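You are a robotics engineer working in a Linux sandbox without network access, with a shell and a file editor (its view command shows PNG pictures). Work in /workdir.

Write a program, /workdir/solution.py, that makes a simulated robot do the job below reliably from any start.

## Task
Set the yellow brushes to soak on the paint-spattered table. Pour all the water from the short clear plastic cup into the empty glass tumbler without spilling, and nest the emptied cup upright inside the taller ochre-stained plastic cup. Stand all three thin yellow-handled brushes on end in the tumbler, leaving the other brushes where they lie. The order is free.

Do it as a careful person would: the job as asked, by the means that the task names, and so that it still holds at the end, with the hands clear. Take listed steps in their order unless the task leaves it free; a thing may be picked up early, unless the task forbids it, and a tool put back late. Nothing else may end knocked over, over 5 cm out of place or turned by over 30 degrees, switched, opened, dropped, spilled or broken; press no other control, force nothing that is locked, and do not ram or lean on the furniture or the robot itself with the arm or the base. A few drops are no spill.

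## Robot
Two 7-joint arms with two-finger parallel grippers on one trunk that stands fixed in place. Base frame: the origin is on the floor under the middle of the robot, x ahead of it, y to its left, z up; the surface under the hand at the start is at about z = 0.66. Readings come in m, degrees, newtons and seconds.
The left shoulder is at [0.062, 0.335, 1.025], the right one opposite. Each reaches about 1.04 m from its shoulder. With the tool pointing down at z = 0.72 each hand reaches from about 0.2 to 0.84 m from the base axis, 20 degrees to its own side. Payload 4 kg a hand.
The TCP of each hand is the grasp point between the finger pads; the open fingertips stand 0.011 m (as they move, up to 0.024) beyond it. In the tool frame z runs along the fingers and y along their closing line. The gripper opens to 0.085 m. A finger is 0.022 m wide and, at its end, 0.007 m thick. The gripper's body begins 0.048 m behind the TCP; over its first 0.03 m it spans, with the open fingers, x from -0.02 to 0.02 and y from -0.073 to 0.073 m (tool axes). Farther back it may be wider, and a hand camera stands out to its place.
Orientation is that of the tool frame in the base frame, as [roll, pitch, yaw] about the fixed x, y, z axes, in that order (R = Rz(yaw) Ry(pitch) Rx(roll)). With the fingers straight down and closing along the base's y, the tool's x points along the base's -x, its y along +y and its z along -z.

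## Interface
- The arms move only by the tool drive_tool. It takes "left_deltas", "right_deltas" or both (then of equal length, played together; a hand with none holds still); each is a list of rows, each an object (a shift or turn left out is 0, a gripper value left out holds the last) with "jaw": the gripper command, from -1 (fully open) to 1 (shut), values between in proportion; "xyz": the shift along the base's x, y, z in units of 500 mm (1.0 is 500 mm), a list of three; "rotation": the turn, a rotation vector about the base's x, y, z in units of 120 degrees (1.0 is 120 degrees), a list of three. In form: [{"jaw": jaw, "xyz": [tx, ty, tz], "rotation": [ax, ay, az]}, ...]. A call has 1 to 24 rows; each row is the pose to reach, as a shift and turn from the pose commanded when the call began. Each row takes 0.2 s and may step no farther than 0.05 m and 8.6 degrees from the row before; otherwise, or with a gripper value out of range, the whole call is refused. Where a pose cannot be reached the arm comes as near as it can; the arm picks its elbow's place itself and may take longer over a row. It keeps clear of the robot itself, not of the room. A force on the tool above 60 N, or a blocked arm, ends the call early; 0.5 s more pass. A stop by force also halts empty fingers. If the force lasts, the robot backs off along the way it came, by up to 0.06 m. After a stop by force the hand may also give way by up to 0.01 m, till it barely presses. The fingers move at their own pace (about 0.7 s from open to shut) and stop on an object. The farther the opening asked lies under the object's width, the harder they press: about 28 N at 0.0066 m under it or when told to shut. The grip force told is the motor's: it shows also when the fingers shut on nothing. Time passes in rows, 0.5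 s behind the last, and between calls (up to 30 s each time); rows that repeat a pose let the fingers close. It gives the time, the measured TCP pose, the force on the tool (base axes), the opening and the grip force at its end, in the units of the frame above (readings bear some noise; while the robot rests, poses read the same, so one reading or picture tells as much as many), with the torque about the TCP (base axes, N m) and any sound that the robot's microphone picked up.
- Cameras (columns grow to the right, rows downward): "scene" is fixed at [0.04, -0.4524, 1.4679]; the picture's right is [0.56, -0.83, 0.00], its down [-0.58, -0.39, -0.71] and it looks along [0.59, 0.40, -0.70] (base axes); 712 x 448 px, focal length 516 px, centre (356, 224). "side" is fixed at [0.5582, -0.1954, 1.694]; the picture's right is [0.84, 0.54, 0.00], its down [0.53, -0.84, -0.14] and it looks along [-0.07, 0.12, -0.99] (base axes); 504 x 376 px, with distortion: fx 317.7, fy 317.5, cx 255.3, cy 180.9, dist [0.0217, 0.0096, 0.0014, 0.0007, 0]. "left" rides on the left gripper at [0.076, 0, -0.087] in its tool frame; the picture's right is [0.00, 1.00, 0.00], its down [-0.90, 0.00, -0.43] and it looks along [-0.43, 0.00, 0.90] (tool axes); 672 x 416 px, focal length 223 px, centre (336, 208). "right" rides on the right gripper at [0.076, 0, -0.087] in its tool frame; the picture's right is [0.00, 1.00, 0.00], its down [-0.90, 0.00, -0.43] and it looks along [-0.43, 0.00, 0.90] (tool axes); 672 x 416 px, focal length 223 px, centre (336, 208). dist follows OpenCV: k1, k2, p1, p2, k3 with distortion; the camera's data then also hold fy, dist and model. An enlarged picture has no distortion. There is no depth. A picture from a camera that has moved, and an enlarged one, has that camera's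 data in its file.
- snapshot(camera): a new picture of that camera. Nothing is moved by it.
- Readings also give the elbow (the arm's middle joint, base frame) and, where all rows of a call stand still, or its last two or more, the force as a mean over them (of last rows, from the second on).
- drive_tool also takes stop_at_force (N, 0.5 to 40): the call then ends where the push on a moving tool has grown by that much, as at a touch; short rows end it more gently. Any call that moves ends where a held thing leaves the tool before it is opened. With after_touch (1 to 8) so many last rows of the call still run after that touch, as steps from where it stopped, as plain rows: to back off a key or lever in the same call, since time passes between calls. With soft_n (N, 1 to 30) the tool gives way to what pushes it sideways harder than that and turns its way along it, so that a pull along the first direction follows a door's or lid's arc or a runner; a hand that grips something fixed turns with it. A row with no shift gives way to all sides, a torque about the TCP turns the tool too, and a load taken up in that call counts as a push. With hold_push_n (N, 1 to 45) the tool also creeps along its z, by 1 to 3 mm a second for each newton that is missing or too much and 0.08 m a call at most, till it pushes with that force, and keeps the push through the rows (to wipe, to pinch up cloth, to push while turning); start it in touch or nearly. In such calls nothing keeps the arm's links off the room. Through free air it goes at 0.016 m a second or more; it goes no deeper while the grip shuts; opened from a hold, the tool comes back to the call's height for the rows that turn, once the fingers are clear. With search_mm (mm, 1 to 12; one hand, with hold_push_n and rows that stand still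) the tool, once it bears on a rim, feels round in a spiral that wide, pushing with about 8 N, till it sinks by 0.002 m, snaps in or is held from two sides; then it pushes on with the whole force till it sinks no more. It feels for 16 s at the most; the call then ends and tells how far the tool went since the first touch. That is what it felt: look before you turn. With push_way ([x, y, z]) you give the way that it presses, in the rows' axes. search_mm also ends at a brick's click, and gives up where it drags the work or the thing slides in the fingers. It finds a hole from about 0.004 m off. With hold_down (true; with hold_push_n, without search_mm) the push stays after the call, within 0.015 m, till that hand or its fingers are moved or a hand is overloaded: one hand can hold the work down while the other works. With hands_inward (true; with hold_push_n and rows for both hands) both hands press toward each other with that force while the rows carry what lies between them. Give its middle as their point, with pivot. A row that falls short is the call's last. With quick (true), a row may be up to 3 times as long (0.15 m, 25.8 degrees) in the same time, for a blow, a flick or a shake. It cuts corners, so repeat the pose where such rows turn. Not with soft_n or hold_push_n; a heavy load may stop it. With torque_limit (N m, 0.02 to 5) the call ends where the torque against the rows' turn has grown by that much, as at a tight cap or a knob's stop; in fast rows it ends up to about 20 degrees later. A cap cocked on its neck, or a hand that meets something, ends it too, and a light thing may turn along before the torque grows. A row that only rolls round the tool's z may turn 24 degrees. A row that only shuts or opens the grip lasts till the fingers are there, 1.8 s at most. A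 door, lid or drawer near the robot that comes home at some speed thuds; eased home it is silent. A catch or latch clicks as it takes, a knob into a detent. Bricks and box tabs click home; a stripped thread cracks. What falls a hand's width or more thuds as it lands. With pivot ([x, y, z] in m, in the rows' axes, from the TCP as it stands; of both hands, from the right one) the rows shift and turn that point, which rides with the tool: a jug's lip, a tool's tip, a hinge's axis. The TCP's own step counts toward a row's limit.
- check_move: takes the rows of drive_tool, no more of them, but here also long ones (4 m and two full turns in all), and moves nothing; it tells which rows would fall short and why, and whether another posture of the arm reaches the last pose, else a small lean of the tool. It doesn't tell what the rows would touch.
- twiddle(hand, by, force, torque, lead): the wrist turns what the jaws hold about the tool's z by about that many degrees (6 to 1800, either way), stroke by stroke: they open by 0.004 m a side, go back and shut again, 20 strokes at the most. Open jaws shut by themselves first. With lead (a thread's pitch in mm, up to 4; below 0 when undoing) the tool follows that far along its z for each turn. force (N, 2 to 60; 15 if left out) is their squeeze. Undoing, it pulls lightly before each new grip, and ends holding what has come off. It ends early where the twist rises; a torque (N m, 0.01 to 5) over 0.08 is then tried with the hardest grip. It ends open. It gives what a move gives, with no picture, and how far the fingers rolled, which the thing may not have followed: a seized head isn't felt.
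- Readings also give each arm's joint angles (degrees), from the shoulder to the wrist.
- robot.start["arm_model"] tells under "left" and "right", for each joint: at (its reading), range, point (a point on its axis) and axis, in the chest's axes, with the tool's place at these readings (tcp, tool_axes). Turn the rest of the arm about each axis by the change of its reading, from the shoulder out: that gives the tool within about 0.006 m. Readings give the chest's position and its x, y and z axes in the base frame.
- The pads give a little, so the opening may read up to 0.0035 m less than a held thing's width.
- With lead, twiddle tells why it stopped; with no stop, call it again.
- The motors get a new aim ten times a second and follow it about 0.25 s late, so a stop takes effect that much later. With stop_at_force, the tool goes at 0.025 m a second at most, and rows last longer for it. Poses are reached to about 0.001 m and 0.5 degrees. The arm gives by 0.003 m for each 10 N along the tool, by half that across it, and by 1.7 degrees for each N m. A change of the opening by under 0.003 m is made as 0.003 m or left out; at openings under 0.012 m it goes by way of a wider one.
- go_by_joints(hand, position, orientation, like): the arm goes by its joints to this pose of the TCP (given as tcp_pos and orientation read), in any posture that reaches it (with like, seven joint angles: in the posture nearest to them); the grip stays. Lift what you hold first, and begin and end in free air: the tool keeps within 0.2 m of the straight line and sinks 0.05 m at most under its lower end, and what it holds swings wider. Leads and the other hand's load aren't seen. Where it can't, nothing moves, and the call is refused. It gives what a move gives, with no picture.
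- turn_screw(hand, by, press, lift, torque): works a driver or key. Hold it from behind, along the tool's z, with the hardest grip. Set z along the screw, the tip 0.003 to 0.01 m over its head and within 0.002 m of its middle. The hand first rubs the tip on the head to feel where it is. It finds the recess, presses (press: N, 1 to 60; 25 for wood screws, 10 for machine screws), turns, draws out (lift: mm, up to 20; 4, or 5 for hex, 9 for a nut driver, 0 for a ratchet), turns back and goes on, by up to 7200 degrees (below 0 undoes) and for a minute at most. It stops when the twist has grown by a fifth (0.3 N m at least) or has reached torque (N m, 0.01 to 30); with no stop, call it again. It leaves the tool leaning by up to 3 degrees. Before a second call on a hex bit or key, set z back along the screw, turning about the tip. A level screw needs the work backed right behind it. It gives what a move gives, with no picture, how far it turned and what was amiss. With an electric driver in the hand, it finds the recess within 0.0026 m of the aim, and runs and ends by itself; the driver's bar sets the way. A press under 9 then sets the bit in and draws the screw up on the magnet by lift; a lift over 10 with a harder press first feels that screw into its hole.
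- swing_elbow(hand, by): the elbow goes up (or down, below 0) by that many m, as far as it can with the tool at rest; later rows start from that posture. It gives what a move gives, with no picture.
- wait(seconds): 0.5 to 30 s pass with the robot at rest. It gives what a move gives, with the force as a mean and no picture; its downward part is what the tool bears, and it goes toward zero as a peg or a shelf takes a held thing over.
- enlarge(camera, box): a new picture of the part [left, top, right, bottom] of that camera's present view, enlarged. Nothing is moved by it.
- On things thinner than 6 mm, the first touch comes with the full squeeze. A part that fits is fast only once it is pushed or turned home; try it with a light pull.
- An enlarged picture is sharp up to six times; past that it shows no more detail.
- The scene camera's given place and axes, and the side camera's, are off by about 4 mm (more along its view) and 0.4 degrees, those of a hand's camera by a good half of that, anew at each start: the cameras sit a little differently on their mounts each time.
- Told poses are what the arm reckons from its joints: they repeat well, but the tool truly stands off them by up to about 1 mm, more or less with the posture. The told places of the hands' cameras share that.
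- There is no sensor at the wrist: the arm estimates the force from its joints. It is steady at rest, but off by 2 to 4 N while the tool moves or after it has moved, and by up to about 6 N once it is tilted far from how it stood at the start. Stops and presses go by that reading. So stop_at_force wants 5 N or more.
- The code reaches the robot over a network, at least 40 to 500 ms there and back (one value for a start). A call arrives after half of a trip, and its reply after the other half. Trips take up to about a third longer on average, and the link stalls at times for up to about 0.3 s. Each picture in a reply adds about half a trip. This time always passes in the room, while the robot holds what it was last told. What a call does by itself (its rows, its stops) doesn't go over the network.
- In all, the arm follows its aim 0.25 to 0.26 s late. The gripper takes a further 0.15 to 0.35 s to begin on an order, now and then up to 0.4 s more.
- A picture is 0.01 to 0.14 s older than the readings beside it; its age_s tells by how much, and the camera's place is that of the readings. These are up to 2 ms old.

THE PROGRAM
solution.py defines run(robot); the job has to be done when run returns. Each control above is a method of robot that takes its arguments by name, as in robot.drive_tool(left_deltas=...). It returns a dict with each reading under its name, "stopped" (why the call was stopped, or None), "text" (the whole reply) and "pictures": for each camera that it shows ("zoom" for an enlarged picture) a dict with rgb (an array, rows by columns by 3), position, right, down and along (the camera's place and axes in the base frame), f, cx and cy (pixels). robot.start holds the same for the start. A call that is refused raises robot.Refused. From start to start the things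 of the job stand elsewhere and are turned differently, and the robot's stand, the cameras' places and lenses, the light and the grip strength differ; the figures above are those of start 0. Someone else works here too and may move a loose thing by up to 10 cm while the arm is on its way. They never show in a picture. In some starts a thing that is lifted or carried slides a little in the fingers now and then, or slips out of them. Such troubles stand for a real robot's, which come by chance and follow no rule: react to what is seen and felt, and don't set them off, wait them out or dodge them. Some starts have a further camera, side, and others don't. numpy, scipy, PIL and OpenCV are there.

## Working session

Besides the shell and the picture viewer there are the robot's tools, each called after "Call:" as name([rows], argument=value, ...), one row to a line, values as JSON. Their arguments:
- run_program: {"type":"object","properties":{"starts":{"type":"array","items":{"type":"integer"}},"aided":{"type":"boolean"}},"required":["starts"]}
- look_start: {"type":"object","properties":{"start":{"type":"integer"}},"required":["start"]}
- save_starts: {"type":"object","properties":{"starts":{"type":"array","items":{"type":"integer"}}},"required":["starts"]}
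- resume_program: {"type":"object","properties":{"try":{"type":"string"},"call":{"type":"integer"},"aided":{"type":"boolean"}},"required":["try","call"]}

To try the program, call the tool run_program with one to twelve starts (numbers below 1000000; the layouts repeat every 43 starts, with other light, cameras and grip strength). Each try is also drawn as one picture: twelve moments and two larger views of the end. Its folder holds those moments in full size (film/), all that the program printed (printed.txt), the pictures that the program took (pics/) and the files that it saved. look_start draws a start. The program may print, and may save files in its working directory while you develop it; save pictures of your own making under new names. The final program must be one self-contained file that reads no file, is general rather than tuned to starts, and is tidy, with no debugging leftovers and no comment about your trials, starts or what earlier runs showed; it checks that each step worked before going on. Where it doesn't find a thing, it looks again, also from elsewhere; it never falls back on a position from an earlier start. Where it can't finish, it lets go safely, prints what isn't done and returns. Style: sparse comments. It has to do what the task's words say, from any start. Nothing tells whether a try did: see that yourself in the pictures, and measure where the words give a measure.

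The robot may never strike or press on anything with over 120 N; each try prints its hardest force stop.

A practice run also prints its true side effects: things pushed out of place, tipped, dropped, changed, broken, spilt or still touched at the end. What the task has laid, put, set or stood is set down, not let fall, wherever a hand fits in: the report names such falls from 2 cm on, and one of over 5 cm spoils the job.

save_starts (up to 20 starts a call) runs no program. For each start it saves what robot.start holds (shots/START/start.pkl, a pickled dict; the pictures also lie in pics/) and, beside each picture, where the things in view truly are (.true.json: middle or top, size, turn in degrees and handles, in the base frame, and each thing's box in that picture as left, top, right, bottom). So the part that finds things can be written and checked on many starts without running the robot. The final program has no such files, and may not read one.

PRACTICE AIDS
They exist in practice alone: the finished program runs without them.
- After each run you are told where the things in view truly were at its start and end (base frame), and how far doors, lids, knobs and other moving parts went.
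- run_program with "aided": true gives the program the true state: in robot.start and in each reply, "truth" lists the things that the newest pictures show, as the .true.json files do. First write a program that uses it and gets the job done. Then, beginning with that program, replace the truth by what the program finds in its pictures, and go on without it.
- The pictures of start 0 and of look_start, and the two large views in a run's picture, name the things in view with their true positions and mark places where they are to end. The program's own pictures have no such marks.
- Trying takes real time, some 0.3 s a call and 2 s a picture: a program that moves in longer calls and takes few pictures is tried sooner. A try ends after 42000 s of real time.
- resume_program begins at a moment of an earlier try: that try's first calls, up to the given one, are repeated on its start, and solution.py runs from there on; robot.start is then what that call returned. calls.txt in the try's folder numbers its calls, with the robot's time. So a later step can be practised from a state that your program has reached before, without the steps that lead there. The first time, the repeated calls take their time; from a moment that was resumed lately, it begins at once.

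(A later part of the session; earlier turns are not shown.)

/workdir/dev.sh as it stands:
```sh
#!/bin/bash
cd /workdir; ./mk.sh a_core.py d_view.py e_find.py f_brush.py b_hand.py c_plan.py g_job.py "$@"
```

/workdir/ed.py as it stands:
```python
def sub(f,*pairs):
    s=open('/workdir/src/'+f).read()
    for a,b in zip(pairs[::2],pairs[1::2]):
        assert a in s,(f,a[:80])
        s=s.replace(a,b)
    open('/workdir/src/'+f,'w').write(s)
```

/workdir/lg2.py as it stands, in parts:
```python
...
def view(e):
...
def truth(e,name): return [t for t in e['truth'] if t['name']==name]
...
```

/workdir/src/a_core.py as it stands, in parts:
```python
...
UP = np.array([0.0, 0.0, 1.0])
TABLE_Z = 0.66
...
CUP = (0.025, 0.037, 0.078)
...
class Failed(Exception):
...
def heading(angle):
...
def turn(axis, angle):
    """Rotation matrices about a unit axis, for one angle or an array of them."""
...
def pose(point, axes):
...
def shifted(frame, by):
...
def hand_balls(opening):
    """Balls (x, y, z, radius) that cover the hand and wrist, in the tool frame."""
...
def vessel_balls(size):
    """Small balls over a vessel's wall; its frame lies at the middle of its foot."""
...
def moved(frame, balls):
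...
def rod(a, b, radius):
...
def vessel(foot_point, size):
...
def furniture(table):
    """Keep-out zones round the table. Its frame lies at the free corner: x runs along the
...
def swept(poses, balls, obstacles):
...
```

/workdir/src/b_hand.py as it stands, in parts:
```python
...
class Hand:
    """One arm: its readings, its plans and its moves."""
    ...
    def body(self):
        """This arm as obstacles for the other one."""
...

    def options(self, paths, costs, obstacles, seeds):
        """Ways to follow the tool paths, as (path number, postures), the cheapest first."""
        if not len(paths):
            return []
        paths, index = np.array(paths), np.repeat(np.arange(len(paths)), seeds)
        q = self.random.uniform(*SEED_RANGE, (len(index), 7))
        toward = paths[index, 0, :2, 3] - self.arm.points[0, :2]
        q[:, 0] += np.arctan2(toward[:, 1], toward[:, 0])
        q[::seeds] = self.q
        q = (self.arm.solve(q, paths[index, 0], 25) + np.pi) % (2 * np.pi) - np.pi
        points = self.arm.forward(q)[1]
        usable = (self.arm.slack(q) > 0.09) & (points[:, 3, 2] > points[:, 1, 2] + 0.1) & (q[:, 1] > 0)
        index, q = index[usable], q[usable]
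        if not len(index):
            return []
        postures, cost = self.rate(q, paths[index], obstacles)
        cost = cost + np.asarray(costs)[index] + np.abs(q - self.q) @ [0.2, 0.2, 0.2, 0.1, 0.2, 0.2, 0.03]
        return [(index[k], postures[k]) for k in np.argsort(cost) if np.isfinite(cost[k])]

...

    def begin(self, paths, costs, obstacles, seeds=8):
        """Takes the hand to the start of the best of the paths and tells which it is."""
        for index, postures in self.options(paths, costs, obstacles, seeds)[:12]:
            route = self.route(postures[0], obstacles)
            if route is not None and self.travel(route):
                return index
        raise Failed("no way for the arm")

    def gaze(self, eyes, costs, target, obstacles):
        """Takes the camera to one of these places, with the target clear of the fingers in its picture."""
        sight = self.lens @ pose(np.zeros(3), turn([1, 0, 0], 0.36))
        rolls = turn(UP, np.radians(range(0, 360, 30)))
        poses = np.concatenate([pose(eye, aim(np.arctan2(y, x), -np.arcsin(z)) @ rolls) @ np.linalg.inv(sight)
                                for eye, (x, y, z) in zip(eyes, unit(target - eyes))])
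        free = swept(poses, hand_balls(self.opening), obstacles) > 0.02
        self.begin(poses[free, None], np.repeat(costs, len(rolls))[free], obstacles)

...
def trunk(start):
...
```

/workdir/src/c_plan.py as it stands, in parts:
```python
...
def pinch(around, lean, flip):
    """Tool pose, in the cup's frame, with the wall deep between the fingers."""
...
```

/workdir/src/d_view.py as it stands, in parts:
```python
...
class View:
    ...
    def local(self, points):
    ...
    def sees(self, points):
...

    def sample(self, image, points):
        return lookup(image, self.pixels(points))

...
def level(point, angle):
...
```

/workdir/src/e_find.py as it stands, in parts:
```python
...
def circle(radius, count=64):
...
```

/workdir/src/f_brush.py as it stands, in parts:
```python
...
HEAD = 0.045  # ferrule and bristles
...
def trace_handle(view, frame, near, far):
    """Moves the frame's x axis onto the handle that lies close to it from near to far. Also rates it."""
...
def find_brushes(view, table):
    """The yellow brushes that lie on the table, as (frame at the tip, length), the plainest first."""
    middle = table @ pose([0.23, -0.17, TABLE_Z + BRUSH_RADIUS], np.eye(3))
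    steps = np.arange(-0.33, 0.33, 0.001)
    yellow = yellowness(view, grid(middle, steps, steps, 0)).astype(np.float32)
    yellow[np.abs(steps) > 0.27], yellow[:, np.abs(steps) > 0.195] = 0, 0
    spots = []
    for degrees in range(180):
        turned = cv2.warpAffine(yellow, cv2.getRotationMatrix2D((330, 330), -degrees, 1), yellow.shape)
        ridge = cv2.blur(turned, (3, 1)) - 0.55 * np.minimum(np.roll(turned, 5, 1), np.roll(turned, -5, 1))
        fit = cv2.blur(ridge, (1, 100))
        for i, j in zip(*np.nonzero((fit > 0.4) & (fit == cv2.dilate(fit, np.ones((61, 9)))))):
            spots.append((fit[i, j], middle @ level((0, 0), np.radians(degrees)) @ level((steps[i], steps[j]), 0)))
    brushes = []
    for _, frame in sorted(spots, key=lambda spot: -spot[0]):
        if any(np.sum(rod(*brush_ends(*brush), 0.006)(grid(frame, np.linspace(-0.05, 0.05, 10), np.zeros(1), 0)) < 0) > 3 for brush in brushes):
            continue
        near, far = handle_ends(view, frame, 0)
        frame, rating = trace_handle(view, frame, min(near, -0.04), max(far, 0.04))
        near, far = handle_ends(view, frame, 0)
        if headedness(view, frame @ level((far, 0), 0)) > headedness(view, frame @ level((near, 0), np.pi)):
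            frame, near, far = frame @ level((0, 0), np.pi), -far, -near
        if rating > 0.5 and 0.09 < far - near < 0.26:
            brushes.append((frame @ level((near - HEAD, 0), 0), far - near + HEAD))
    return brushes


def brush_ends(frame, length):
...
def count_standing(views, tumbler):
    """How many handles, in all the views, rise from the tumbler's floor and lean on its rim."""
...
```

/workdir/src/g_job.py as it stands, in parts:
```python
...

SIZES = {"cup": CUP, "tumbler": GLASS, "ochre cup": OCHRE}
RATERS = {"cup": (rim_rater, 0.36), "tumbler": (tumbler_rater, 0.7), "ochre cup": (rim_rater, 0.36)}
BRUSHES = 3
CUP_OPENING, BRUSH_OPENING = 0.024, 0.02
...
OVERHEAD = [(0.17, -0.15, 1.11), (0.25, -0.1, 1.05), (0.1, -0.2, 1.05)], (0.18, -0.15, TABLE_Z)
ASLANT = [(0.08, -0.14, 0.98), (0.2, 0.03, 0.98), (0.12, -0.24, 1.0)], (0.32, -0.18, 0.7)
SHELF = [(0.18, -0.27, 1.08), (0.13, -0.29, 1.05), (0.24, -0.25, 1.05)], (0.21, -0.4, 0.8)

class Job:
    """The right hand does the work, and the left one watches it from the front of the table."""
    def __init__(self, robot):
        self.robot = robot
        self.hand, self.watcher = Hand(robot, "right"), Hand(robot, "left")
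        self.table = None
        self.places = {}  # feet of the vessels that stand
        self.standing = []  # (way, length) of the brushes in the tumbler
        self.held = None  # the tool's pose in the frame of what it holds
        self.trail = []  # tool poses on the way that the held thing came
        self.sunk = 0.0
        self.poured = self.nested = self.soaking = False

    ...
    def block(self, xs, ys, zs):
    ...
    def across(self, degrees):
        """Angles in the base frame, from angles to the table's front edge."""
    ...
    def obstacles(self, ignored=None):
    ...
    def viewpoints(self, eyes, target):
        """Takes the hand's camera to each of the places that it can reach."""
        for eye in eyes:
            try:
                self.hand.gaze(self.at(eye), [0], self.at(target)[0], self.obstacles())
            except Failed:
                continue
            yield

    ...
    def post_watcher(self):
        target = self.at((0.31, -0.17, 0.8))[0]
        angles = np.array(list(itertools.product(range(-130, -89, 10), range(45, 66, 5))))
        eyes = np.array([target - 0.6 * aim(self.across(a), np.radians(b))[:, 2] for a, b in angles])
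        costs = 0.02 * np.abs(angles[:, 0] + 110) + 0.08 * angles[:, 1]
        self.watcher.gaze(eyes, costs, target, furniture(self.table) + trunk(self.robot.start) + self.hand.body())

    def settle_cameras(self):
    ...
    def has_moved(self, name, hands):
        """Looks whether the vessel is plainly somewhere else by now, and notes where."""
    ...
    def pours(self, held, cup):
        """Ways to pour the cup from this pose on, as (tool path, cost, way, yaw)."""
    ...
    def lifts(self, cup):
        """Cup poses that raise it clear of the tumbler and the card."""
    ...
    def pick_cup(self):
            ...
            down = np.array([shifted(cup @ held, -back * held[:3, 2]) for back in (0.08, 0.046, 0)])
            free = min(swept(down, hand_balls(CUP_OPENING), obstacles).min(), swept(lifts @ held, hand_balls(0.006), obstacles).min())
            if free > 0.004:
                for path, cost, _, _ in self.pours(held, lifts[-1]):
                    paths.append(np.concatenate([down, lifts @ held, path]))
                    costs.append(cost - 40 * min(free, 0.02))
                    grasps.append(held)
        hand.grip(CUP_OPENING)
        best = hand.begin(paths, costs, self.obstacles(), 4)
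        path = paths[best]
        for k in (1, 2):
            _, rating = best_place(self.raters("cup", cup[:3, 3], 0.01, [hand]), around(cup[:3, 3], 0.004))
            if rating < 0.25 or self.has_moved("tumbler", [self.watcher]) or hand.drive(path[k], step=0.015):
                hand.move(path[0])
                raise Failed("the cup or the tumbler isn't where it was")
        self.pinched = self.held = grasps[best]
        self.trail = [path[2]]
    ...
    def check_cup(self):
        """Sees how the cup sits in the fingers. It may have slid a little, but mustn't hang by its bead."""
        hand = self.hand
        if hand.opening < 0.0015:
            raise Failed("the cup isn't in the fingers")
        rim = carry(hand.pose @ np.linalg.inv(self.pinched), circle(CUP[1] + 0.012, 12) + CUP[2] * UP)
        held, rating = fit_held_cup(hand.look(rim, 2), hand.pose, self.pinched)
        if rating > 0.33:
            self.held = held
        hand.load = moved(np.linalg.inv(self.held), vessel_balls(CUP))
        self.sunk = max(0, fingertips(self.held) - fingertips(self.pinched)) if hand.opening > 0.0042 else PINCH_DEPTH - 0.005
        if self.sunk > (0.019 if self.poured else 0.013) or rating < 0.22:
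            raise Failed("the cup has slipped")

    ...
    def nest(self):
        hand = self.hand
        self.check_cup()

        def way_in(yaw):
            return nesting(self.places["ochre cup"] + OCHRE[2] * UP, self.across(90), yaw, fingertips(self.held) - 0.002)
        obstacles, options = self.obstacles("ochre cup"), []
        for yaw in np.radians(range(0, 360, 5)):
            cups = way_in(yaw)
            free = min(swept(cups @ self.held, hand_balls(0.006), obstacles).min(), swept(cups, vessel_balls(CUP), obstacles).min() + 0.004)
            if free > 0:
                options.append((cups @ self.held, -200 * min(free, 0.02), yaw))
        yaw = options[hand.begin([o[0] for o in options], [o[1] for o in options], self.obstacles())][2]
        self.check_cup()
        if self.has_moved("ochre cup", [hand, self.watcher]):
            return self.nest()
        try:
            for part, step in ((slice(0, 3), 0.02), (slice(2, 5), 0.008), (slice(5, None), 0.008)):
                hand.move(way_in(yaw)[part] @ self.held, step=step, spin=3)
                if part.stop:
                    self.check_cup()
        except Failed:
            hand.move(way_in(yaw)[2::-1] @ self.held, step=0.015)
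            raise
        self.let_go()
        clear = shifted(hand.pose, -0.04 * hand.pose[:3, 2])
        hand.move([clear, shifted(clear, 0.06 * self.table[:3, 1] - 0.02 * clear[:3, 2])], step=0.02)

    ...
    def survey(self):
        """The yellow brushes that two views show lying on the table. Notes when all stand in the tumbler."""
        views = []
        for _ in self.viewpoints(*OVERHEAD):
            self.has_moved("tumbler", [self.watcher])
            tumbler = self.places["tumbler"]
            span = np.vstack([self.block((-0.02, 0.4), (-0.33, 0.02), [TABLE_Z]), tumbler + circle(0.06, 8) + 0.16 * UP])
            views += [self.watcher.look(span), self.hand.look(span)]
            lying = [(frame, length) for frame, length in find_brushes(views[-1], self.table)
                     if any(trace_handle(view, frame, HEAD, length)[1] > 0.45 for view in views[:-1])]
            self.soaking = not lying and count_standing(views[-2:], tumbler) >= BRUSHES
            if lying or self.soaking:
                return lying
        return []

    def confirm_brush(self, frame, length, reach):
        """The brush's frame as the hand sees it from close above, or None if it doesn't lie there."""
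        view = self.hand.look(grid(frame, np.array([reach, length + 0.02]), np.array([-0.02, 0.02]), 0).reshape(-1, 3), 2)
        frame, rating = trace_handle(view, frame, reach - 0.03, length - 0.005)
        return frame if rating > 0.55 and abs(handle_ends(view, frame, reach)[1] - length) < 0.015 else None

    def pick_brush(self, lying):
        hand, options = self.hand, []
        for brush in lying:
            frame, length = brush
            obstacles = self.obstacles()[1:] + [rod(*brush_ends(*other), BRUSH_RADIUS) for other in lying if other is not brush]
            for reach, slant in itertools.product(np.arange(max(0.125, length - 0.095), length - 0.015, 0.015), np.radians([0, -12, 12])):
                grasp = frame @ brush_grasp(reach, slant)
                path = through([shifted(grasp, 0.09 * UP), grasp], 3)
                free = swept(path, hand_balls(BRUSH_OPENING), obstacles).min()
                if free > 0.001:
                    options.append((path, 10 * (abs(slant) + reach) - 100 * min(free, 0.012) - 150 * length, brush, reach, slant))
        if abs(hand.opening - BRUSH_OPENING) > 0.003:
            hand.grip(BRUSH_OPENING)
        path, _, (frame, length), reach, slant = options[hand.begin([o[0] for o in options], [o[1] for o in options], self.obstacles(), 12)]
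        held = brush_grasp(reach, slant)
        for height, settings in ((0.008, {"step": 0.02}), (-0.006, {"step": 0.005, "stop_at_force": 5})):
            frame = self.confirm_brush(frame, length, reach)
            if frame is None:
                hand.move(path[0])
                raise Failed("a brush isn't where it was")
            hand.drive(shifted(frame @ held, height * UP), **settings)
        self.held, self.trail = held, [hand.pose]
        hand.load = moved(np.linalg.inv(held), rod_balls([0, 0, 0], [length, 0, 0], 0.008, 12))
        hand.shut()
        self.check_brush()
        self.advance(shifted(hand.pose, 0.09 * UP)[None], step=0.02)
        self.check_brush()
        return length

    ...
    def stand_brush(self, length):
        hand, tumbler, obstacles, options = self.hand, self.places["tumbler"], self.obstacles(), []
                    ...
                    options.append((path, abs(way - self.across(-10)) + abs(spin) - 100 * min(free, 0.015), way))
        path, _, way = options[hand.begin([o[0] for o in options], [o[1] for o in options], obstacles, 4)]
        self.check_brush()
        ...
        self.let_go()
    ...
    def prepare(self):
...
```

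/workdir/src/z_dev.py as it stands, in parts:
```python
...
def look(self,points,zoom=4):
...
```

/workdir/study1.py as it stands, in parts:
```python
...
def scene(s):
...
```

View /workdir/v/m.png

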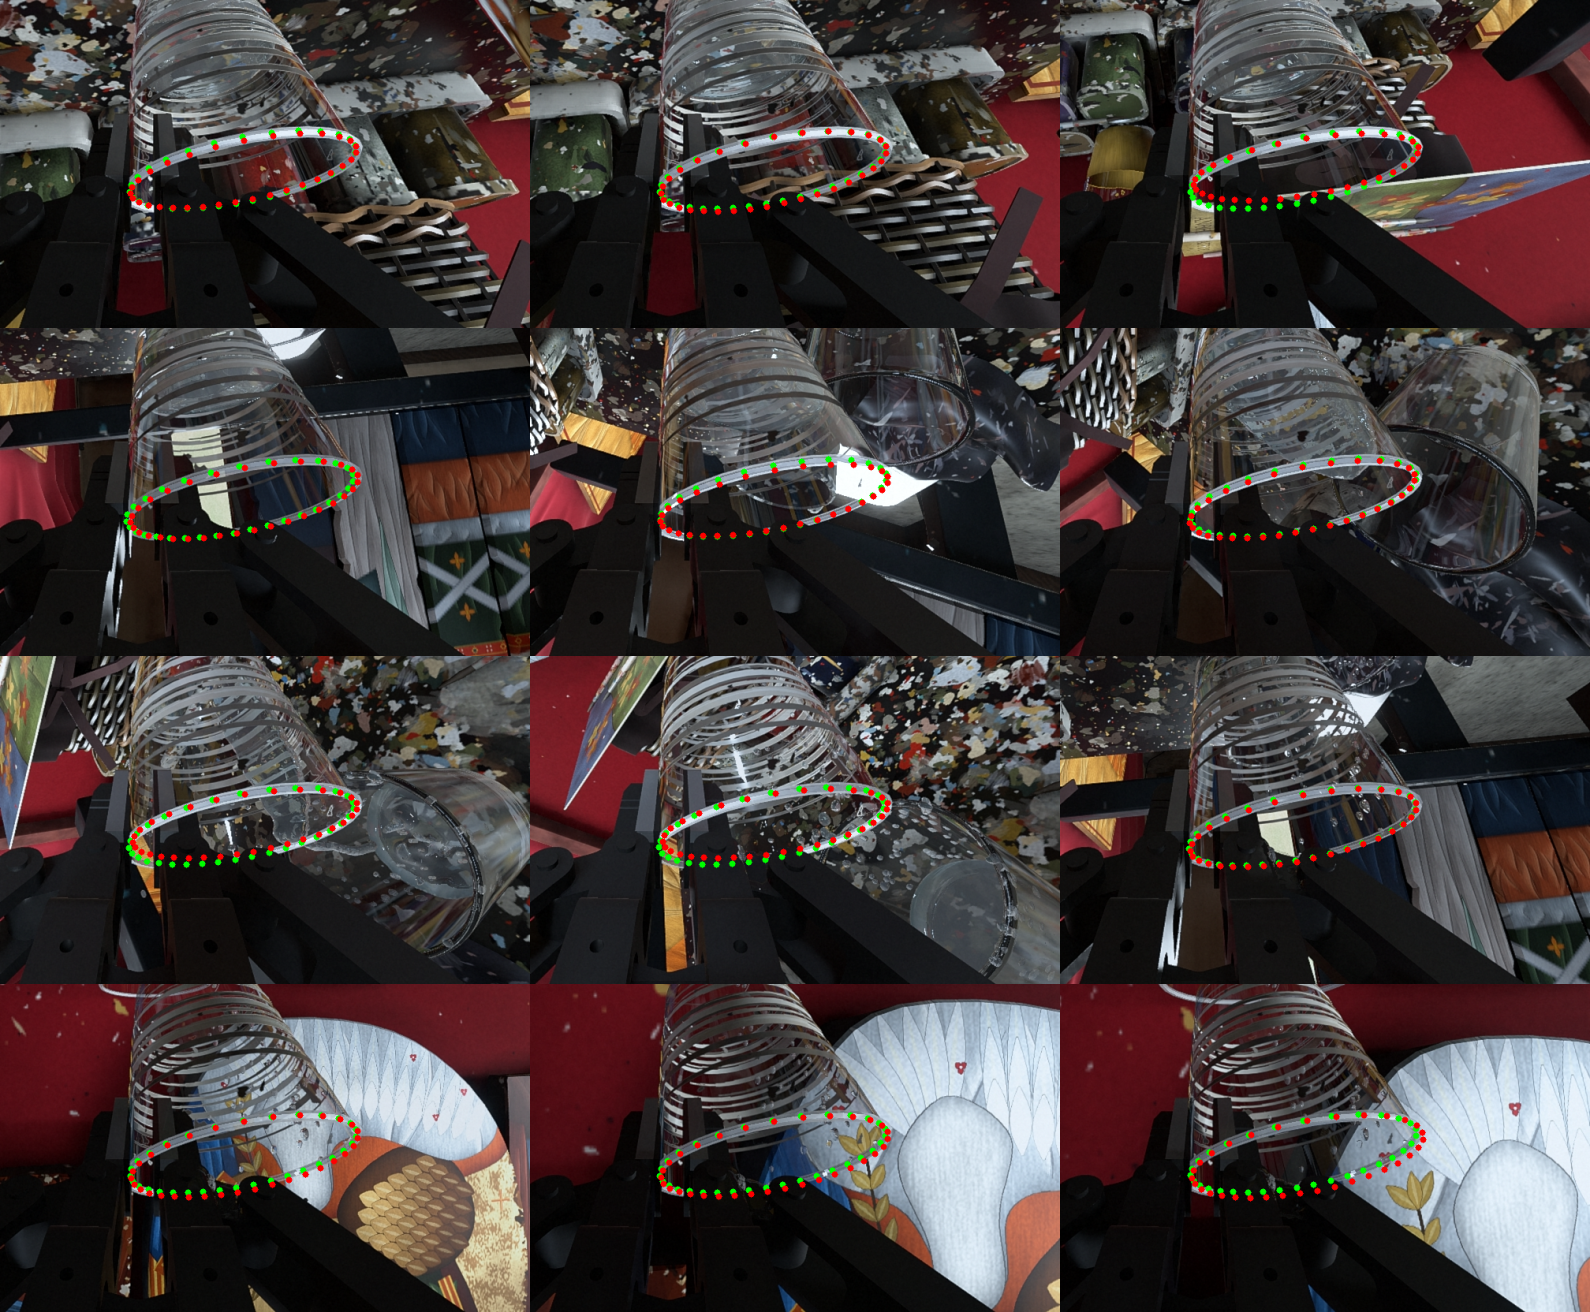

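```bash
cd /workdir && python3 - <<'E'
from ed import sub
sub('b_hand.py','''    def gaze(self, eyes, costs, target, obstacles):
        """Takes the camera to one of these places, with the target clear of the fingers in its picture."""
        sight = self.lens @ pose(np.zeros(3), turn([1, 0, 0], 0.36))
''','''    def gaze(self, eyes, costs, target, obstacles, raised=0.22):
        """Takes the camera to one of these places, with the target raised clear of the fingers in its picture."""
        sight = self.lens @ pose(np.zeros(3), turn([1, 0, 0], raised))
''')
sub('g_job.py','''furniture(self.table) + trunk(self.robot.start) + self.hand.body())
''','''furniture(self.table) + trunk(self.robot.start) + self.hand.body(), 0.36)
''','''SHELF = [''','''TOPS = [(0.24, -0.15, 1.15), (0.2, -0.08, 1.1), (0.18, -0.22, 1.1)], (0.33, -0.15, 0.8)
SHELF = [''','''        self.held = None  # the tool's pose in the frame of what it holds
''','''        self.held = None  # the tool's pose in the frame of what it holds
        self.pinched = None  # that pose as the cup was taken
''','''        if rating > 0.33:
            self.held = held
''','''        if rating > 0.33 and np.abs(held - self.held)[:3].dot([0.04, 0.04, 0.04, 1]).max() > 0.005:
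            self.held = held
''','''        """The yellow brushes that two views show lying on the table. Notes when all stand in the tumbler."""
        views = []
        for _ in self.viewpoints(*OVERHEAD):
            self.has_moved("tumbler", [self.watcher])
            tumbler = self.places["tumbler"]
            span = np.vstack([self.block((-0.02, 0.4), (-0.33, 0.02), [TABLE_Z]), tumbler + circle(0.06, 8) + 0.16 * UP])
            views += [self.watcher.look(span), self.hand.look(span)]
            lying = [(frame, length) for frame, length in find_brushes(views[-1], self.table)
                     if any(trace_handle(view, frame, HEAD, length)[1] > 0.45 for view in views[:-1])]
            self.soaking = not lying and count_standing(views[-2:], tumbler) >= BRUSHES
            if lying or self.soaking:
                return lying
        return []
''','''        """The yellow brushes that two views show lying on the table. Notes when all stand in the tumbler."""
        top = self.block((-0.02, 0.4), (-0.33, 0.02), [TABLE_Z])
        views = []
        for _ in self.viewpoints(*OVERHEAD):
            self.has_moved("tumbler", [self.watcher])
            views += [self.watcher.look(top), self.hand.look(top)]
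            lying = [(frame, length) for frame, length in find_brushes(views[-1], self.table)
                     if any(trace_handle(view, frame, HEAD, length)[1] > 0.45 for view in views[:-1])]
            self.soaking = not lying and self.sees_standing()
            if lying or self.soaking:
                return lying
        return []

    def sees_standing(self):
        tumbler = self.places["tumbler"]
        span = np.vstack([tumbler + circle(0.06, 8) + z * UP for z in (0.1, 0.16)])
        return any(count_standing([self.watcher.look(span), self.hand.look(span)], tumbler) >= BRUSHES
                   for _ in self.viewpoints(*TOPS))
''')
E
./dev.sh z_dev.py
```

```text
(no output)
```

Call:
run_program(starts=[21,3], aided=true)

```text
start 21: the program ran to its end; ended at 323 s after 195 calls; force stops 0; side effects: none; picture: runs/016_start21/film.png
truly, at the start (base frame, m): plastic water cup middle [0.63, 0.25, 0.699], turned -90.0 degrees; brush glass middle [0.52, 0.27, 0.71], turned -90.0 degrees; ochre-stained cup middle [0.8, 0.155, 0.796], turned -90.0 degrees; fine brush middle [0.425, 0.063, 0.663], turned 75.0 degrees; fine brush middle [0.485, 0.09, 0.663], turned -90.0 degrees; fine brush middle [0.547, 0.137, 0.663], turned 72.0 degrees; grape slat middle [0.429, 0.559, 0.98], turned 0.0 degrees; pale lily slat middle [0.341, 0.559, 0.981], turned 0.0 degrees; square-headed lily slat middle [0.256, 0.559, 0.982], turned 0.0 degrees; coppered lily slat middle [0.174, 0.559, 0.979], turned 0.0 degrees; water lily slat middle [0.095, 0.559, 0.979], turned 0.0 degrees; oval painted panel middle [0.822, 0.306, 1.15], turned -90.0 degrees; fine brush middle [0.73, 0.273, 0.849], turned 77.0 degrees
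truly, at the end (base frame, m): plastic water cup middle [0.8, 0.155, 0.8], turned -90.0 degrees; brush glass middle [0.52, 0.27, 0.71], turned -90.0 degrees; ochre-stained cup middle [0.8, 0.155, 0.796], turned -90.0 degrees; fine brush middle [0.529, 0.311, 0.782], turned -101.0 degrees; fine brush middle [0.528, 0.285, 0.758], turned -128.0 degrees; fine brush middle [0.51, 0.275, 0.748], turned -58.0 degrees; coppered lily slat middle [0.174, 0.559, 0.979], turned 0.0 degrees; water lily slat middle [0.095, 0.559, 0.979], turned 0.0 degrees; square-headed lily slat middle [0.256, 0.559, 0.982], turned 0.0 degrees; fine brush middle [0.73, 0.273, 0.849], turned 77.0 degrees; laurel slat middle [0.018, 0.558, 0.976], turned 0.0 degrees; picture card middle [0.738, 0.318, 0.845], turned -90.0 degrees; pale lily slat middle [0.341, 0.559, 0.981], turned 0.0 degrees; oval painted panel middle [0.822, 0.306, 1.15], turned -90.0 degrees; silvered olive slat middle [-0.06, 0.558, 0.975], turned 0.0 degrees; green earth pot lid middle [0.746, 0.156, 0.736], turned -88.0 degrees
Trying again: no way for the arm
Done: pouring the water
Done: nesting the cup
Done: standing the brushes

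start 3: the program ran to its end; ended at 375 s after 224 calls; force stops 0; side effects: none; picture: runs/016_start3/film.png
truly, at the start (base frame, m): plastic water cup middle [0.622, -0.127, 0.699], turned -135.0 degrees; brush glass middle [0.544, -0.065, 0.71], turned -143.0 degrees; ochre-stained cup middle [0.675, -0.315, 0.796], turned -135.0 degrees; fine brush middle [0.392, -0.018, 0.663], turned 35.0 degrees; fine brush middle [0.407, -0.138, 0.663], turned -135.0 degrees; fine brush middle [0.453, -0.184, 0.663], turned -135.0 degrees; waterfall panel middle [0.536, -0.487, 1.274], turned -135.0 degrees; dark green pot lid middle [0.512, -0.402, 0.736], turned -137.0 degrees; round painted panel middle [0.434, -0.598, 0.82], turned -135.0 degrees; red ochre pot lid middle [0.554, -0.36, 0.736], turned -134.0 degrees; burnt umber pot lid middle [0.554, -0.444, 0.736], turned -134.0 degrees; fine brush middle [0.591, -0.347, 0.742], turned 50.0 degrees; pale lily slat middle [0.636, 0.296, 0.981], turned -45.0 degrees; square-headed lily slat middle [0.576, 0.356, 0.982], turned -45.0 degrees; fine brush middle [0.601, -0.399, 0.742], turned 51.0 degrees; violet pot lid middle [0.596, -0.318, 0.736], turned -136.0 degrees
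truly, at the end (base frame, m): plastic water cup middle [0.676, -0.315, 0.8], turned -74.0 degrees; brush glass middle [0.544, -0.065, 0.71], turned -143.0 degrees; ochre-stained cup middle [0.676, -0.315, 0.796], turned -134.0 degrees; fine brush middle [0.586, -0.058, 0.782], turned -174.0 degrees; fine brush middle [0.559, -0.054, 0.757], turned -144.0 degrees; fine brush middle [0.54, -0.087, 0.746], turned 119.0 degrees; square-headed lily slat middle [0.576, 0.356, 0.982], turned -45.0 degrees; grape slat middle [0.699, 0.233, 0.98], turned -45.0 degrees; fine brush middle [0.709, -0.181, 0.849], turned 32.0 degrees; pale lily slat middle [0.636, 0.296, 0.981], turned -45.0 degrees; coppered lily slat middle [0.518, 0.413, 0.979], turned -45.0 degrees; picture card middle [0.747, -0.156, 0.845], turned -135.0 degrees; oval painted panel middle [0.798, -0.223, 1.15], turned -135.0 degrees; water lily slat middle [0.462, 0.469, 0.979], turned -45.0 degrees; wicker basket middle [0.745, -0.163, 0.792], turned -133.0 degrees; paint rag middle [0.558, 0.086, 0.678], its own corners [[0.489, 0.134, 0.658], [0.566, 0.02, 0.662], [0.615, 0.035, 0.664], [0.547, 0.151, 0.661]], 35% lying open
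Trying again: a brush isn't where it was
Done: pouring the water
Done: nesting the cup
Done: standing the brushes
```

```bash
cd /workdir; python3 sm.py 016; grep -n -B8 -A3 "Trying" runs/016_start21/say.txt runs/016_start3/say.txt | cut -c18-170
```

```text
016_start3 loca<prepa 0.55/3 loca<pick_ 0.56/3 pick<empty 0.58/4 has_<pick_ 1.23/2 held 0.39/2 sunk 7.10/4 has_<bring 1.18/3 has_<nest 0.38/3 sees<do_cu 0.65/3 has_<surve 0.90/3 has_<stand 0.96/3 mv 0.00 cnt ['3']
      203 confirm 0.203 0.125 False
      205 Trying again: a brush isn't where it was
016_start21 loca<prepa 0.53/1 loca<pick_ 0.52/1 pick<empty 0.54/1 has_<pick_ 1.16/1 held 0.36/3 sunk 8.40/-0 has_<bring 1.04/1 has_<nest 0.48/4 sees<do_cu 0.64/4 has_<surve 0.85/5 has_<stand 0.85/4 mv 0.00 cnt ['3']
      86 Trying again: no way for the arm
say.txt-4-64 begin right ['viewpoints'] 12 cost 0.00 (min 0.00) [30, 46, -2, 56, -4, 51, 77] 0.0s
say.txt-5-64 best_place locate<prepare n22801 q0.64 err 1.0
say.txt-6-77 begin right ['viewpoints'] 12 cost 0.00 (min 0.00) [29, 39, -12, 78, -17, 44, -125] 0.0s
say.txt-7-77 best_place locate<prepare n22801 q0.53 err 1.4
say.txt-8-80 begin right ['viewpoints'] 12 cost 0.00 (min 0.00) [29, 39, -12, 78, -17, 44, -125] 0.0s
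say.txt-9-80 best_place locate<prepare n19975 q0.81 err 1.2
say.txt-10-82 begin right ['viewpoints'] 12 cost 0.00 (min 0.00) [29, 39, -12, 78, -17, 44, -125] 0.0s
say.txt-11-82 best_place locate<pick_cup n19965 q0.54 err 0.9
say.txt:12:86 Trying again: no way for the arm
say.txt-13-87 begin right ['viewpoints'] 12 cost 0.00 (min 0.00) [29, 39, -11, 78, -17, 44, -126] 0.0s
say.txt-14-87 best_place locate<pick_cup n19965 q0.52 err 0.9
say.txt-15-98 begin right ['pick_cup'] 10 cost -0.25 (min -0.71) [37, 68, -45, 63, -98, -58, -99] 0.6s

ay.txt-36-179 begin right ['viewpoints'] 12 cost 0.00 (min 0.00) [13, 23, -28, 111, 63, 54, -112] 0.0s
ay.txt-37-179 best_place sees_nested<do_cup n1859 q0.65 err 2.7
ay.txt-38-183 begin right ['viewpoints'] 12 cost 0.00 (min 0.00) [16, 19, -36, 96, 26, 70, -104] 0.0s
ay.txt-39-183 best_place has_moved<survey n25 q1.00 err 2.9
ay.txt-40-183 best_place has_moved<survey n12321 q1.00 err 2.9
ay.txt-41-183 find_brushes survey<next_brush [((0.191), 1.6), ((0.167), 2.7), ((0.203), 28.8)]
ay.txt-42-203 begin right ['pick_brush'] 27 cost -30.40 (min -30.40) [21, 48, -35, 102, 39, 43, 138] 0.1s
ay.txt-43-203 confirm 0.203 0.125 False
ay.txt:44:205 Trying again: a brush isn't where it was
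ay.txt-45-215 begin right ['viewpoints'] 12 cost 0.00 (min 0.00) [2, 5, -30, 112, 7, 51, -20] 0.0s
ay.txt-46-215 best_place has_moved<survey n25 q0.99 err 2.9
ay.txt-47-215 best_place has_moved<survey n12321 q0.99 err 2.9
```

```bash
cd /workdir && python3 lg2.py 016_start3 | tr ' ' '\n' | grep -E "surv|conf|sees" | tr '\n' ' '; python3 lg2.py 016_start3 2 700 33 38
```

```text
30:sees_nested@179 32:surveyL@183 33:survey@183 34:confirm_brush@203 36:surveyL@215 37:survey@215 38:confirm_brush@230 39:confirm_brush@233 42:surveyL@273 43:survey@273 44:confirm_brush@287 45:confirm_brush@290 48:surveyL@321 49:survey@321 50:confirm_brush@334 51:confirm_brush@337 54:surveyL@367 55:survey@367 56:sees_standingL@374 57:sees_standing@374 
```

View /workdir/v/m.png

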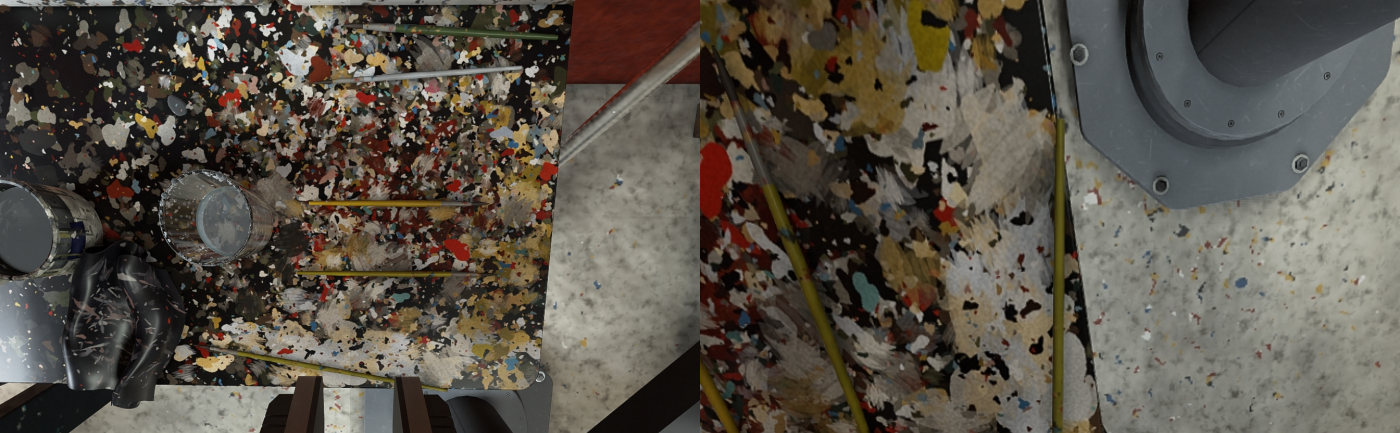

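```bash
cd /workdir && cat mock.py; sed -n 1,30p study1.py; cat t14.py
```

```text
import numpy as np,copy
from scipy.spatial.transform import Rotation
from geo import load,truth
class Refused(Exception):pass
class Mock:
    Refused=Refused
    def __init__(s,n,ns):
        s.ns=ns;s.start=load(n);s.start['truth']=truth(n);s.st={k:v for k,v in s.start.items() if k!='pictures'}
        s.arm={h:ns['Arm'](s.start,h) for h in('left','right')};s.q={h:s.arm[h].zero.copy() for h in s.arm};s.log=[];s.calls=0
    def rep(s):
        s.calls+=1
        for h in s.arm:
            T=s.arm[h].forward(s.q[h])[0]
            s.st[h+'_tcp_pos']=T[:3,3].tolist();s.st[h+'_orientation']=Rotation.from_matrix(T[:3,:3]).as_euler('xyz',degrees=True).tolist();s.st[h+'_joint angles']=np.degrees(s.q[h]).tolist()
        d=dict(s.st);d['pictures']=dict(s.start['pictures'],zoom=s.start['pictures']['right']);return d
    def drive_tool(s,left_deltas=None,right_deltas=None,**k):
        for h,rows in(('left',left_deltas),('right',right_deltas)):
            if not rows:continue
            assert len(rows)<=24
            T=s.arm[h].forward(s.q[h])[0];last=T
            for r in rows:
                G=s.ns['pose'](T[:3,3]+0.5*np.array(r['xyz']),Rotation.from_rotvec(np.radians(120*np.array(r['rotation']))).as_matrix()@T[:3,:3])
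                a,b=s.ns['gap'](last,G);assert np.linalg.norm(a)<=0.05 and np.degrees(np.linalg.norm(b))<=8.6,(a,b);last=G
                s.q[h]=s.arm[h].solve(s.q[h],G,3);s.st['t']+=0.2;s.log.append((h,s.q[h]))
                if s.arm[h].slack(s.q[h])<0.03: print('LIMIT',h,np.degrees(s.q[h]).round())
                if 'jaw' in r:s.st[h+'_grip_width']=0.0425*(1-r['jaw'])
        return s.rep()
    def go_by_joints(s,hand,position,orientation,like):
        s.q[hand]=np.radians(like);s.st['t']+=1.5;s.log.append((hand,s.q[hand]));return s.rep()
    def snapshot(s,camera):r=s.rep();return {k:r[k] for k in('pictures','truth')}
    def enlarge(s,camera,box):return s.snapshot(camera)
    def wait(s,seconds):return s.rep()
if __name__=='__main__':
    import sys,runpy,time
    ns=runpy.run_path('solution.py')
    for n in sys.argv[1:]:
        t=time.time();m=Mock(int(n),ns);ns['run'](m);print('start',n,'cpu %.1f'%(time.time()-t),'calls',m.calls,'t %.0f'%m.st['t'])
exec(open('src/a_core.py').read())
from geo import *
def scene(s):
    T=frame(s);table=T@pose([-0.21,0.435,0],np.eye(3))
    g=lambda n:np.array([t for t in truth(s) if t['name']==n][0]['centre'])
    G,W,O=g('brush glass'),g('plastic water cup'),g('ochre-stained cup');G[2]=W[2]=0.66;O[2]=0.739
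    return table,G,W,O
if __name__=='__main__':
  for s in (0,1,3,6,11,16,19,26,29,32,18):
    table,G,W,O=scene(s);a0=np.arctan2(table[1,0],table[0,0])
    obs=furniture(table)+[vessel(G,GLASS),vessel(O,OCHRE)]
    print('start',s)
    for zg in (0.035,0.045,0.055):
      for b in (10,20,30,40,50,60):
        row=[]
        for a in range(-60,46,15):
            R=aim(a0+np.radians(a),np.radians(b));g=pose(W+UP*zg,R)
            row.append(swept(through([shifted(g,-0.07*R[:,2]),g],5),hand_balls(0.080),obs).min())
        if max(row)>0.0: print(zg,b,' '.join('%4d'%(1000*x) for x in row))
from lg2 import *
L=log('015_start21');ims=[]
I=[i for i,e in enumerate(L) if e['tag'][0]=='check_cup'];S=[i for i,e in enumerate(L) if e['tag'][0]=='survey']
for i in [I[k] for k in(0,5,7,9,10,11)]:
    e=L[i];v=view(e);h,q=fit_held_cup(v,e['pose'],L[I[0]]['held']);im=bgr(e)
    for p in v.pixels(carry(e['pose']@np.linalg.inv(h),circle(0.036,30)+0.0775*UP)):cv2.circle(im,tuple(p.astype(int)),3,(0,255,0),-1)
    ims.append(cv2.resize(im,None,fx=0.52,fy=0.52,interpolation=cv2.INTER_AREA))
ims+=[bgr(L[i],350) for i in S[:2]+S[-6:-2]]
mont(ims,'v/m.png',4,1)
```

```bash
cd /workdir && python3 - <<'E'
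from ed import sub
sub('b_hand.py','''    def gaze(self, eyes, costs, target, obstacles, raised=0.22):
        """Takes the camera to one of these places, with the target raised clear of the fingers in its picture."""
        sight = self.lens @ pose(np.zeros(3), turn([1, 0, 0], raised))
''','''    def gaze(self, eyes, costs, target, obstacles):
        """Takes the camera to one of these places, with the target clear of the fingers in its picture."""
        sight = self.lens @ pose(np.zeros(3), turn([1, 0, 0], 0.35))
''','''    def options(self, paths, costs, obstacles, seeds):''','''    def options(self, paths, costs, obstacles):''',
'''            return []
        paths, index = np.array(paths), np.repeat(np.arange(len(paths)), seeds)
''','''            return []
        seeds = 4 + 500 // len(paths)
        paths, index = np.array(paths), np.repeat(np.arange(len(paths)), seeds)
''','''    def begin(self, paths, costs, obstacles, seeds=8):
        """Takes the hand to the start of the best of the paths and tells which it is."""
        for index, postures in self.options(paths, costs, obstacles, seeds)[:12]:
''','''    def begin(self, paths, costs, obstacles):
        """Takes the hand to the start of the best of the paths and tells which it is."""
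        for index, postures in self.options(paths, costs, obstacles)[:12]:
''')
sub('g_job.py',' + self.hand.body(), 0.36)',' + self.hand.body())','self.obstacles(), 4)','self.obstacles())','self.obstacles(), 12)]','self.obstacles())]','obstacles, 4)]','obstacles)]')
sub('d_view.py','''    def sample(self, image, points):''','''    def shows(self, points):
        """Whether all the points are in the picture, and not behind the camera's own hand."""
        x, y, z = self.local(points).T
        return (self.sees(points) & (y < 0.05 * z + 0.5 * np.maximum(0, np.abs(x) - 0.2 * z))).all()

    def sample(self, image, points):''')
sub('f_brush.py','''        if rating > 0.5 and 0.09 < far - near < 0.26:
''','''        whole = view.shows(np.linspace(*brush_ends(frame @ level((near - 0.02, 0), 0), far - near + 0.025), 10))
        if rating > 0.5 and 0.09 < far - near < 0.26 and whole:
''')
E
cat > sim.py <<'E'
# the job's planning alone, on true scenes
from lg2 import *
import geo,mock
def bframe(t):
    d=heading(np.radians(t['yaw']));return pose(np.array(t['centre'])+d*t['size'][0]/2,turn(UP,np.radians(t['yaw'])+np.pi))
NOTE=[]
class R(mock.Mock):
    def drive_tool(s,**k):
        r=super().drive_tool(**k)
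        if r['right_grip_width']==0:s.st['right_grip_width']=s.width
        return s.rep()
class J(Job):
    def find_table(s):s.table=s.T
    def settle_cameras(s):
        s.views=[sum(1 for _ in s.viewpoints(*v)) for v in(ASLANT,OVERHEAD,TOPS)] if VIEWS else 0
    def raters(s,*a):return [lambda f:np.ones(len(f))]
    def has_moved(s,*a):return False
    def locate(s,name):
        for _ in s.viewpoints(*(SHELF if 'ochre' in name else ASLANT)):
            s.places[name]=s.true[name];return s.true[name]
        raise Failed('no view of '+name)
    def check_cup(s):s.hand.load=moved(np.linalg.inv(s.held),vessel_balls(CUP))
    def sees_nested(s):
        s.robot.width=0.005;return any(True for _ in s.viewpoints(*SHELF))
    def survey(s):
        for _ in s.viewpoints(*OVERHEAD):
            if not s.lying:s.soaking=any(True for _ in s.viewpoints(*TOPS))
            return s.lying
    def confirm_brush(s,frame,*a):return frame
    def stand_brush(s,length):
        Job.stand_brush(s,length);s.lying=[b for b in s.lying if b[1]!=length]
_print=print
def print(*a):NOTE.append(' '.join(map(str,a)))
_b=Hand.begin
def begin(self,paths,costs,obs):
    who=sys._getframe(1).f_code.co_name
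    if who=='gaze':return _b(self,paths,costs,obs)
    try:k=_b(self,paths,costs,obs)
    except Failed:NOTE.append('FAIL %s n%d'%(who,len(paths)));raise
    NOTE.append('%s%d'%(who[0]+who[-1],len(paths)));return k
Hand.begin=begin
VIEWS=int(os.environ.get('VIEWS',0))
def trial(n,what,rng):
    m=R(n,globals());m.width=0.0085;j=J(m);j.T,G,W,O=scene(n);j.true={'cup':W,'tumbler':G,'ochre cup':O}
    j.lying=[(bframe(t),t['size'][0]) for t in geo.truth(n) if t['name']=='fine brush' and t['centre'][2]<0.68 and t['size'][0] in(0.26,0.193,0.168)]
    I=np.linalg.inv(j.T);info=''
    if what in j.true:
        while 1:
            p=j.true[what]+rng.uniform(0.03,0.1)*heading(rng.uniform(0,7));l=(I@np.r_[p,1])[:3]
            obs=furniture(j.T)[1:]+[vessel(j.true[k],SIZES[k]) for k in j.true if k!=what]+[rod(*brush_ends(*b),0.003) for b in j.lying]
            if l[1]<-0.04 and swept(pose(p,np.eye(3)),vessel_balls(SIZES[what]),obs)>0.005:break
        j.true[what]=p;info=str(l[:2])
    NOTE.clear();t=time.process_time()
    for step in(j.prepare,j.do_cup,j.do_brushes):
        try:step()
        except Failed as f:NOTE.append('STOPPED '+str(f))
    _print(n,what,info,'OK' if j.poured and j.nested and j.soaking else 'BAD',len(j.standing),' '.join(NOTE)[:200],'%.0fs'%(time.process_time()-t),j.views or '',flush=True)
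if __name__=='__main__':
    for n in eval(sys.argv[2]):trial(n,sys.argv[1],np.random.default_rng(n+int(os.environ.get('SEED',0))))
E
export OMP_NUM_THREADS=1; (python3 sim.py none 'range(0,33,2)' > /tmp/a.txt 2>&1 & python3 sim.py none 'range(1,33,2)' > /tmp/b.txt 2>&1; wait); cat /tmp/a.txt /tmp/b.txt
```

```text
0 none  OK 3 pp5 nt14 ph30 sh67 ph18 sh37 ph6 sh20 10s 
2 none  OK 3 pp5 nt14 ph32 sh67 ph14 sh34 ph6 sh16 9s 
4 none  OK 3 pp10 nt14 ph34 sh67 ph16 sh34 ph4 sh16 11s 
6 none  OK 3 pp36 nt14 ph29 sh67 ph11 sh35 ph3 sh22 11s 
Trying again: no way for the arm
8 none  OK 3 pp26 nt14 ph29 sh69 ph14 FAIL stand_brush n37 ph14 sh37 ph6 sh17 109s 
10 none  OK 3 pp5 nt14 ph36 sh67 ph18 sh35 ph6 sh24 11s 
12 none  OK 3 pp5 nt14 ph29 sh59 ph11 sh31 ph3 sh20 9s 
14 none  OK 3 pp11 nt14 ph36 sh67 ph18 sh32 ph6 sh20 9s 
16 none  OK 3 pp20 nt14 ph36 sh67 ph18 sh34 ph6 sh20 9s 
18 none  OK 3 pp13 nt14 ph32 sh69 ph14 sh37 ph6 sh16 13s 
20 none  OK 3 pp33 nt14 ph30 sh71 ph14 sh40 ph5 sh23 12s 
22 none  OK 3 pp82 nt14 ph34 sh76 ph16 sh35 ph4 sh25 24s 
24 none  OK 3 pp3 nt14 ph34 sh67 ph16 sh37 ph4 sh16 11s 
26 none  OK 3 pp11 nt14 ph29 sh67 ph11 sh36 ph3 sh24 15s 
28 none  OK 3 pp27 nt11 ph20 sh57 ph9 sh29 ph1 sh7 20s 
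30 none  OK 3 pp69 nt11 ph23 sh76 ph14 sh40 ph6 sh29 16s 
Trying again: no way for the arm
Trying again: no way for the arm
Trying again: no way for the arm
Trying again: no way for the arm
Trying again: the fingers don't hold one brush
Trying again: the fingers don't hold one brush
Trying again: the fingers don't hold one brush
Trying again: the fingers don't hold one brush
32 none  BAD 0 FAIL pick_cup n67 FAIL pick_cup n67 FAIL pick_cup n67 FAIL pick_cup n67 FAIL pick_cup n67 STOPPED no way for the arm ph26 ph26 ph26 ph26 ph26 STOPPED the fingers don't hold one brush 19s 
1 none  OK 3 pp6 nt14 ph26 sh66 ph15 sh32 ph6 sh20 10s 
3 none  OK 3 pp11 nt11 ph30 sh61 ph12 sh33 ph4 sh20 11s 
Trying again: no way for the arm
Trying again: no way for the arm
Trying again: no way for the arm
Trying again: no way for the arm
5 none  BAD 1 pp13 nt14 ph33 sh66 ph15 FAIL stand_brush n0 ph15 FAIL stand_brush n0 ph15 FAIL stand_brush n0 ph15 FAIL stand_brush n0 ph15 FAIL stand_brush n0 STOPPED no way for the arm 12s 
7 none  OK 3 pp55 nt14 ph33 sh72 ph18 sh40 ph6 sh19 16s 
9 none  OK 3 pp20 nt14 ph31 sh71 ph14 sh37 ph6 sh23 10s 
11 none  OK 3 pp30 nt14 ph30 sh67 ph12 sh35 ph4 sh21 10s 
13 none  OK 3 pp11 nt14 ph30 sh64 ph12 sh31 ph4 sh23 12s 
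15 none  OK 3 pp17 nt14 ph20 sh71 ph2 sh36 ph4 sh23 9s 
17 none  OK 3 pp6 nt11 ph30 sh69 ph12 sh38 ph4 sh17 14s 
Trying again: no way to pour from here
19 none  OK 3 pp26 pp26 nt14 ph34 sh67 ph16 sh33 ph4 sh15 13s 
21 none  OK 3 pp3 nt14 ph32 sh58 ph14 sh29 ph6 sh17 10s 
23 none  OK 3 pp5 nt14 ph28 sh67 ph10 sh34 ph2 sh7 17s 
25 none  OK 3 pp5 nt14 ph30 sh67 ph12 sh35 ph4 sh22 9s 
27 none  OK 3 pp5 nt14 ph32 sh67 ph14 sh35 ph6 sh22 10s 
29 none  OK 3 pp22 nt14 ph30 sh67 ph14 sh31 ph6 sh14 14s 
Trying again: no way for the arm
31 none  OK 3 pp5 nt14 ph36 sh67 ph18 sh34 ph6 FAIL stand_brush n20 ph6 sh20 82s 
```

```bash
cd /workdir && cat > t20.py <<'E'
from sim import *
from sim import _print as P
for n in eval(sys.argv[1]):
    m=R(n,globals());j=J(m);j.T,G,W,O=scene(n);j.true={'cup':W,'tumbler':G,'ochre cup':O};j.prepare()
    I=np.linalg.inv(j.T);cup=pose(W,np.eye(3));obs,lifts=j.obstacles('cup'),j.lifts(cup);o=[]
    for a,lean in itertools.product(range(0,360,15),(-32,32)):
        held=pinch(j.across(a),np.radians(lean),lean>0)
        down=np.array([shifted(cup@held,-b*held[:3,2]) for b in(0.08,0.046,0)])
        f=min(swept(down,hand_balls(CUP_OPENING),obs).min(),swept(lifts@held,hand_balls(0.006),obs).min())
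        if f>0.004:
            ps=[np.concatenate([down,lifts@held,p[0]]) for p in j.pours(held,lifts[-1])]
            ok=len({k for k,_ in j.hand.options(ps,np.zeros(len(ps)),j.obstacles())})
            o.append('%d%s:%d/%d/%d'%(a,'+-'[lean<0],1000*f,len(ps),ok))
    P(n,'base',(I@[0,0,0,1])[:2].round(2),'yaw %.0f'%np.degrees(j.across(0)),'W',(I@np.r_[W,1])[:2].round(3),'G',(I@np.r_[G,1])[:2].round(3),*o)
E
OMP_NUM_THREADS=1 python3 t20.py '[0,1,2,5,19,21,24,28,30,32]'
```

```text
0 base [-0.05  0.32] yaw 45 W [ 0.305 -0.265] G [ 0.325 -0.155] 195+:13/5/4
1 base [-0.04  0.27] yaw 45 W [ 0.305 -0.265] G [ 0.319 -0.165] 195+:13/6/5
2 base [-0.04  0.27] yaw 45 W [ 0.305 -0.265] G [ 0.326 -0.155] 195+:13/5/4
5 base [0.05 0.27] yaw 45 W [ 0.305 -0.265] G [ 0.308 -0.147] 135+:4/5/1 195+:13/2/1 345-:7/6/3
19 base [0.   0.31] yaw 45 W [ 0.308 -0.248] G [ 0.325 -0.156] 180+:6/8/5 195+:17/5/5 210+:15/7/5 330-:14/6/0
21 base [0.05 0.37] yaw 90 W [ 0.305 -0.265] G [ 0.325 -0.155] 195+:13/3/1
24 base [0.   0.27] yaw 45 W [ 0.305 -0.265] G [ 0.325 -0.155] 195+:13/3/3
28 base [0.05 0.37] yaw 90 W [ 0.305 -0.265] G [ 0.289 -0.133] 60-:6/6/2 105+:5/6/0 135+:7/6/0 345-:12/9/0
30 base [0.   0.37] yaw 45 W [ 0.305 -0.265] G [ 0.315 -0.11 ] 45-:23/6/4 60-:16/4/4 75-:9/6/4 105+:5/11/1 120+:18/12/1 135+:12/11/5 195+:13/11/5 345-:13/8/2
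32 base [0.05 0.37] yaw 90 W [ 0.31  -0.204] G [ 0.314 -0.111] 120-:11/9/0 135-:11/7/0 195+:15/4/0 210+:17/8/0 225+:21/6/0 240+:28/11/0 255+:4/8/0 330-:12/9/0 345-:9/5/0
```

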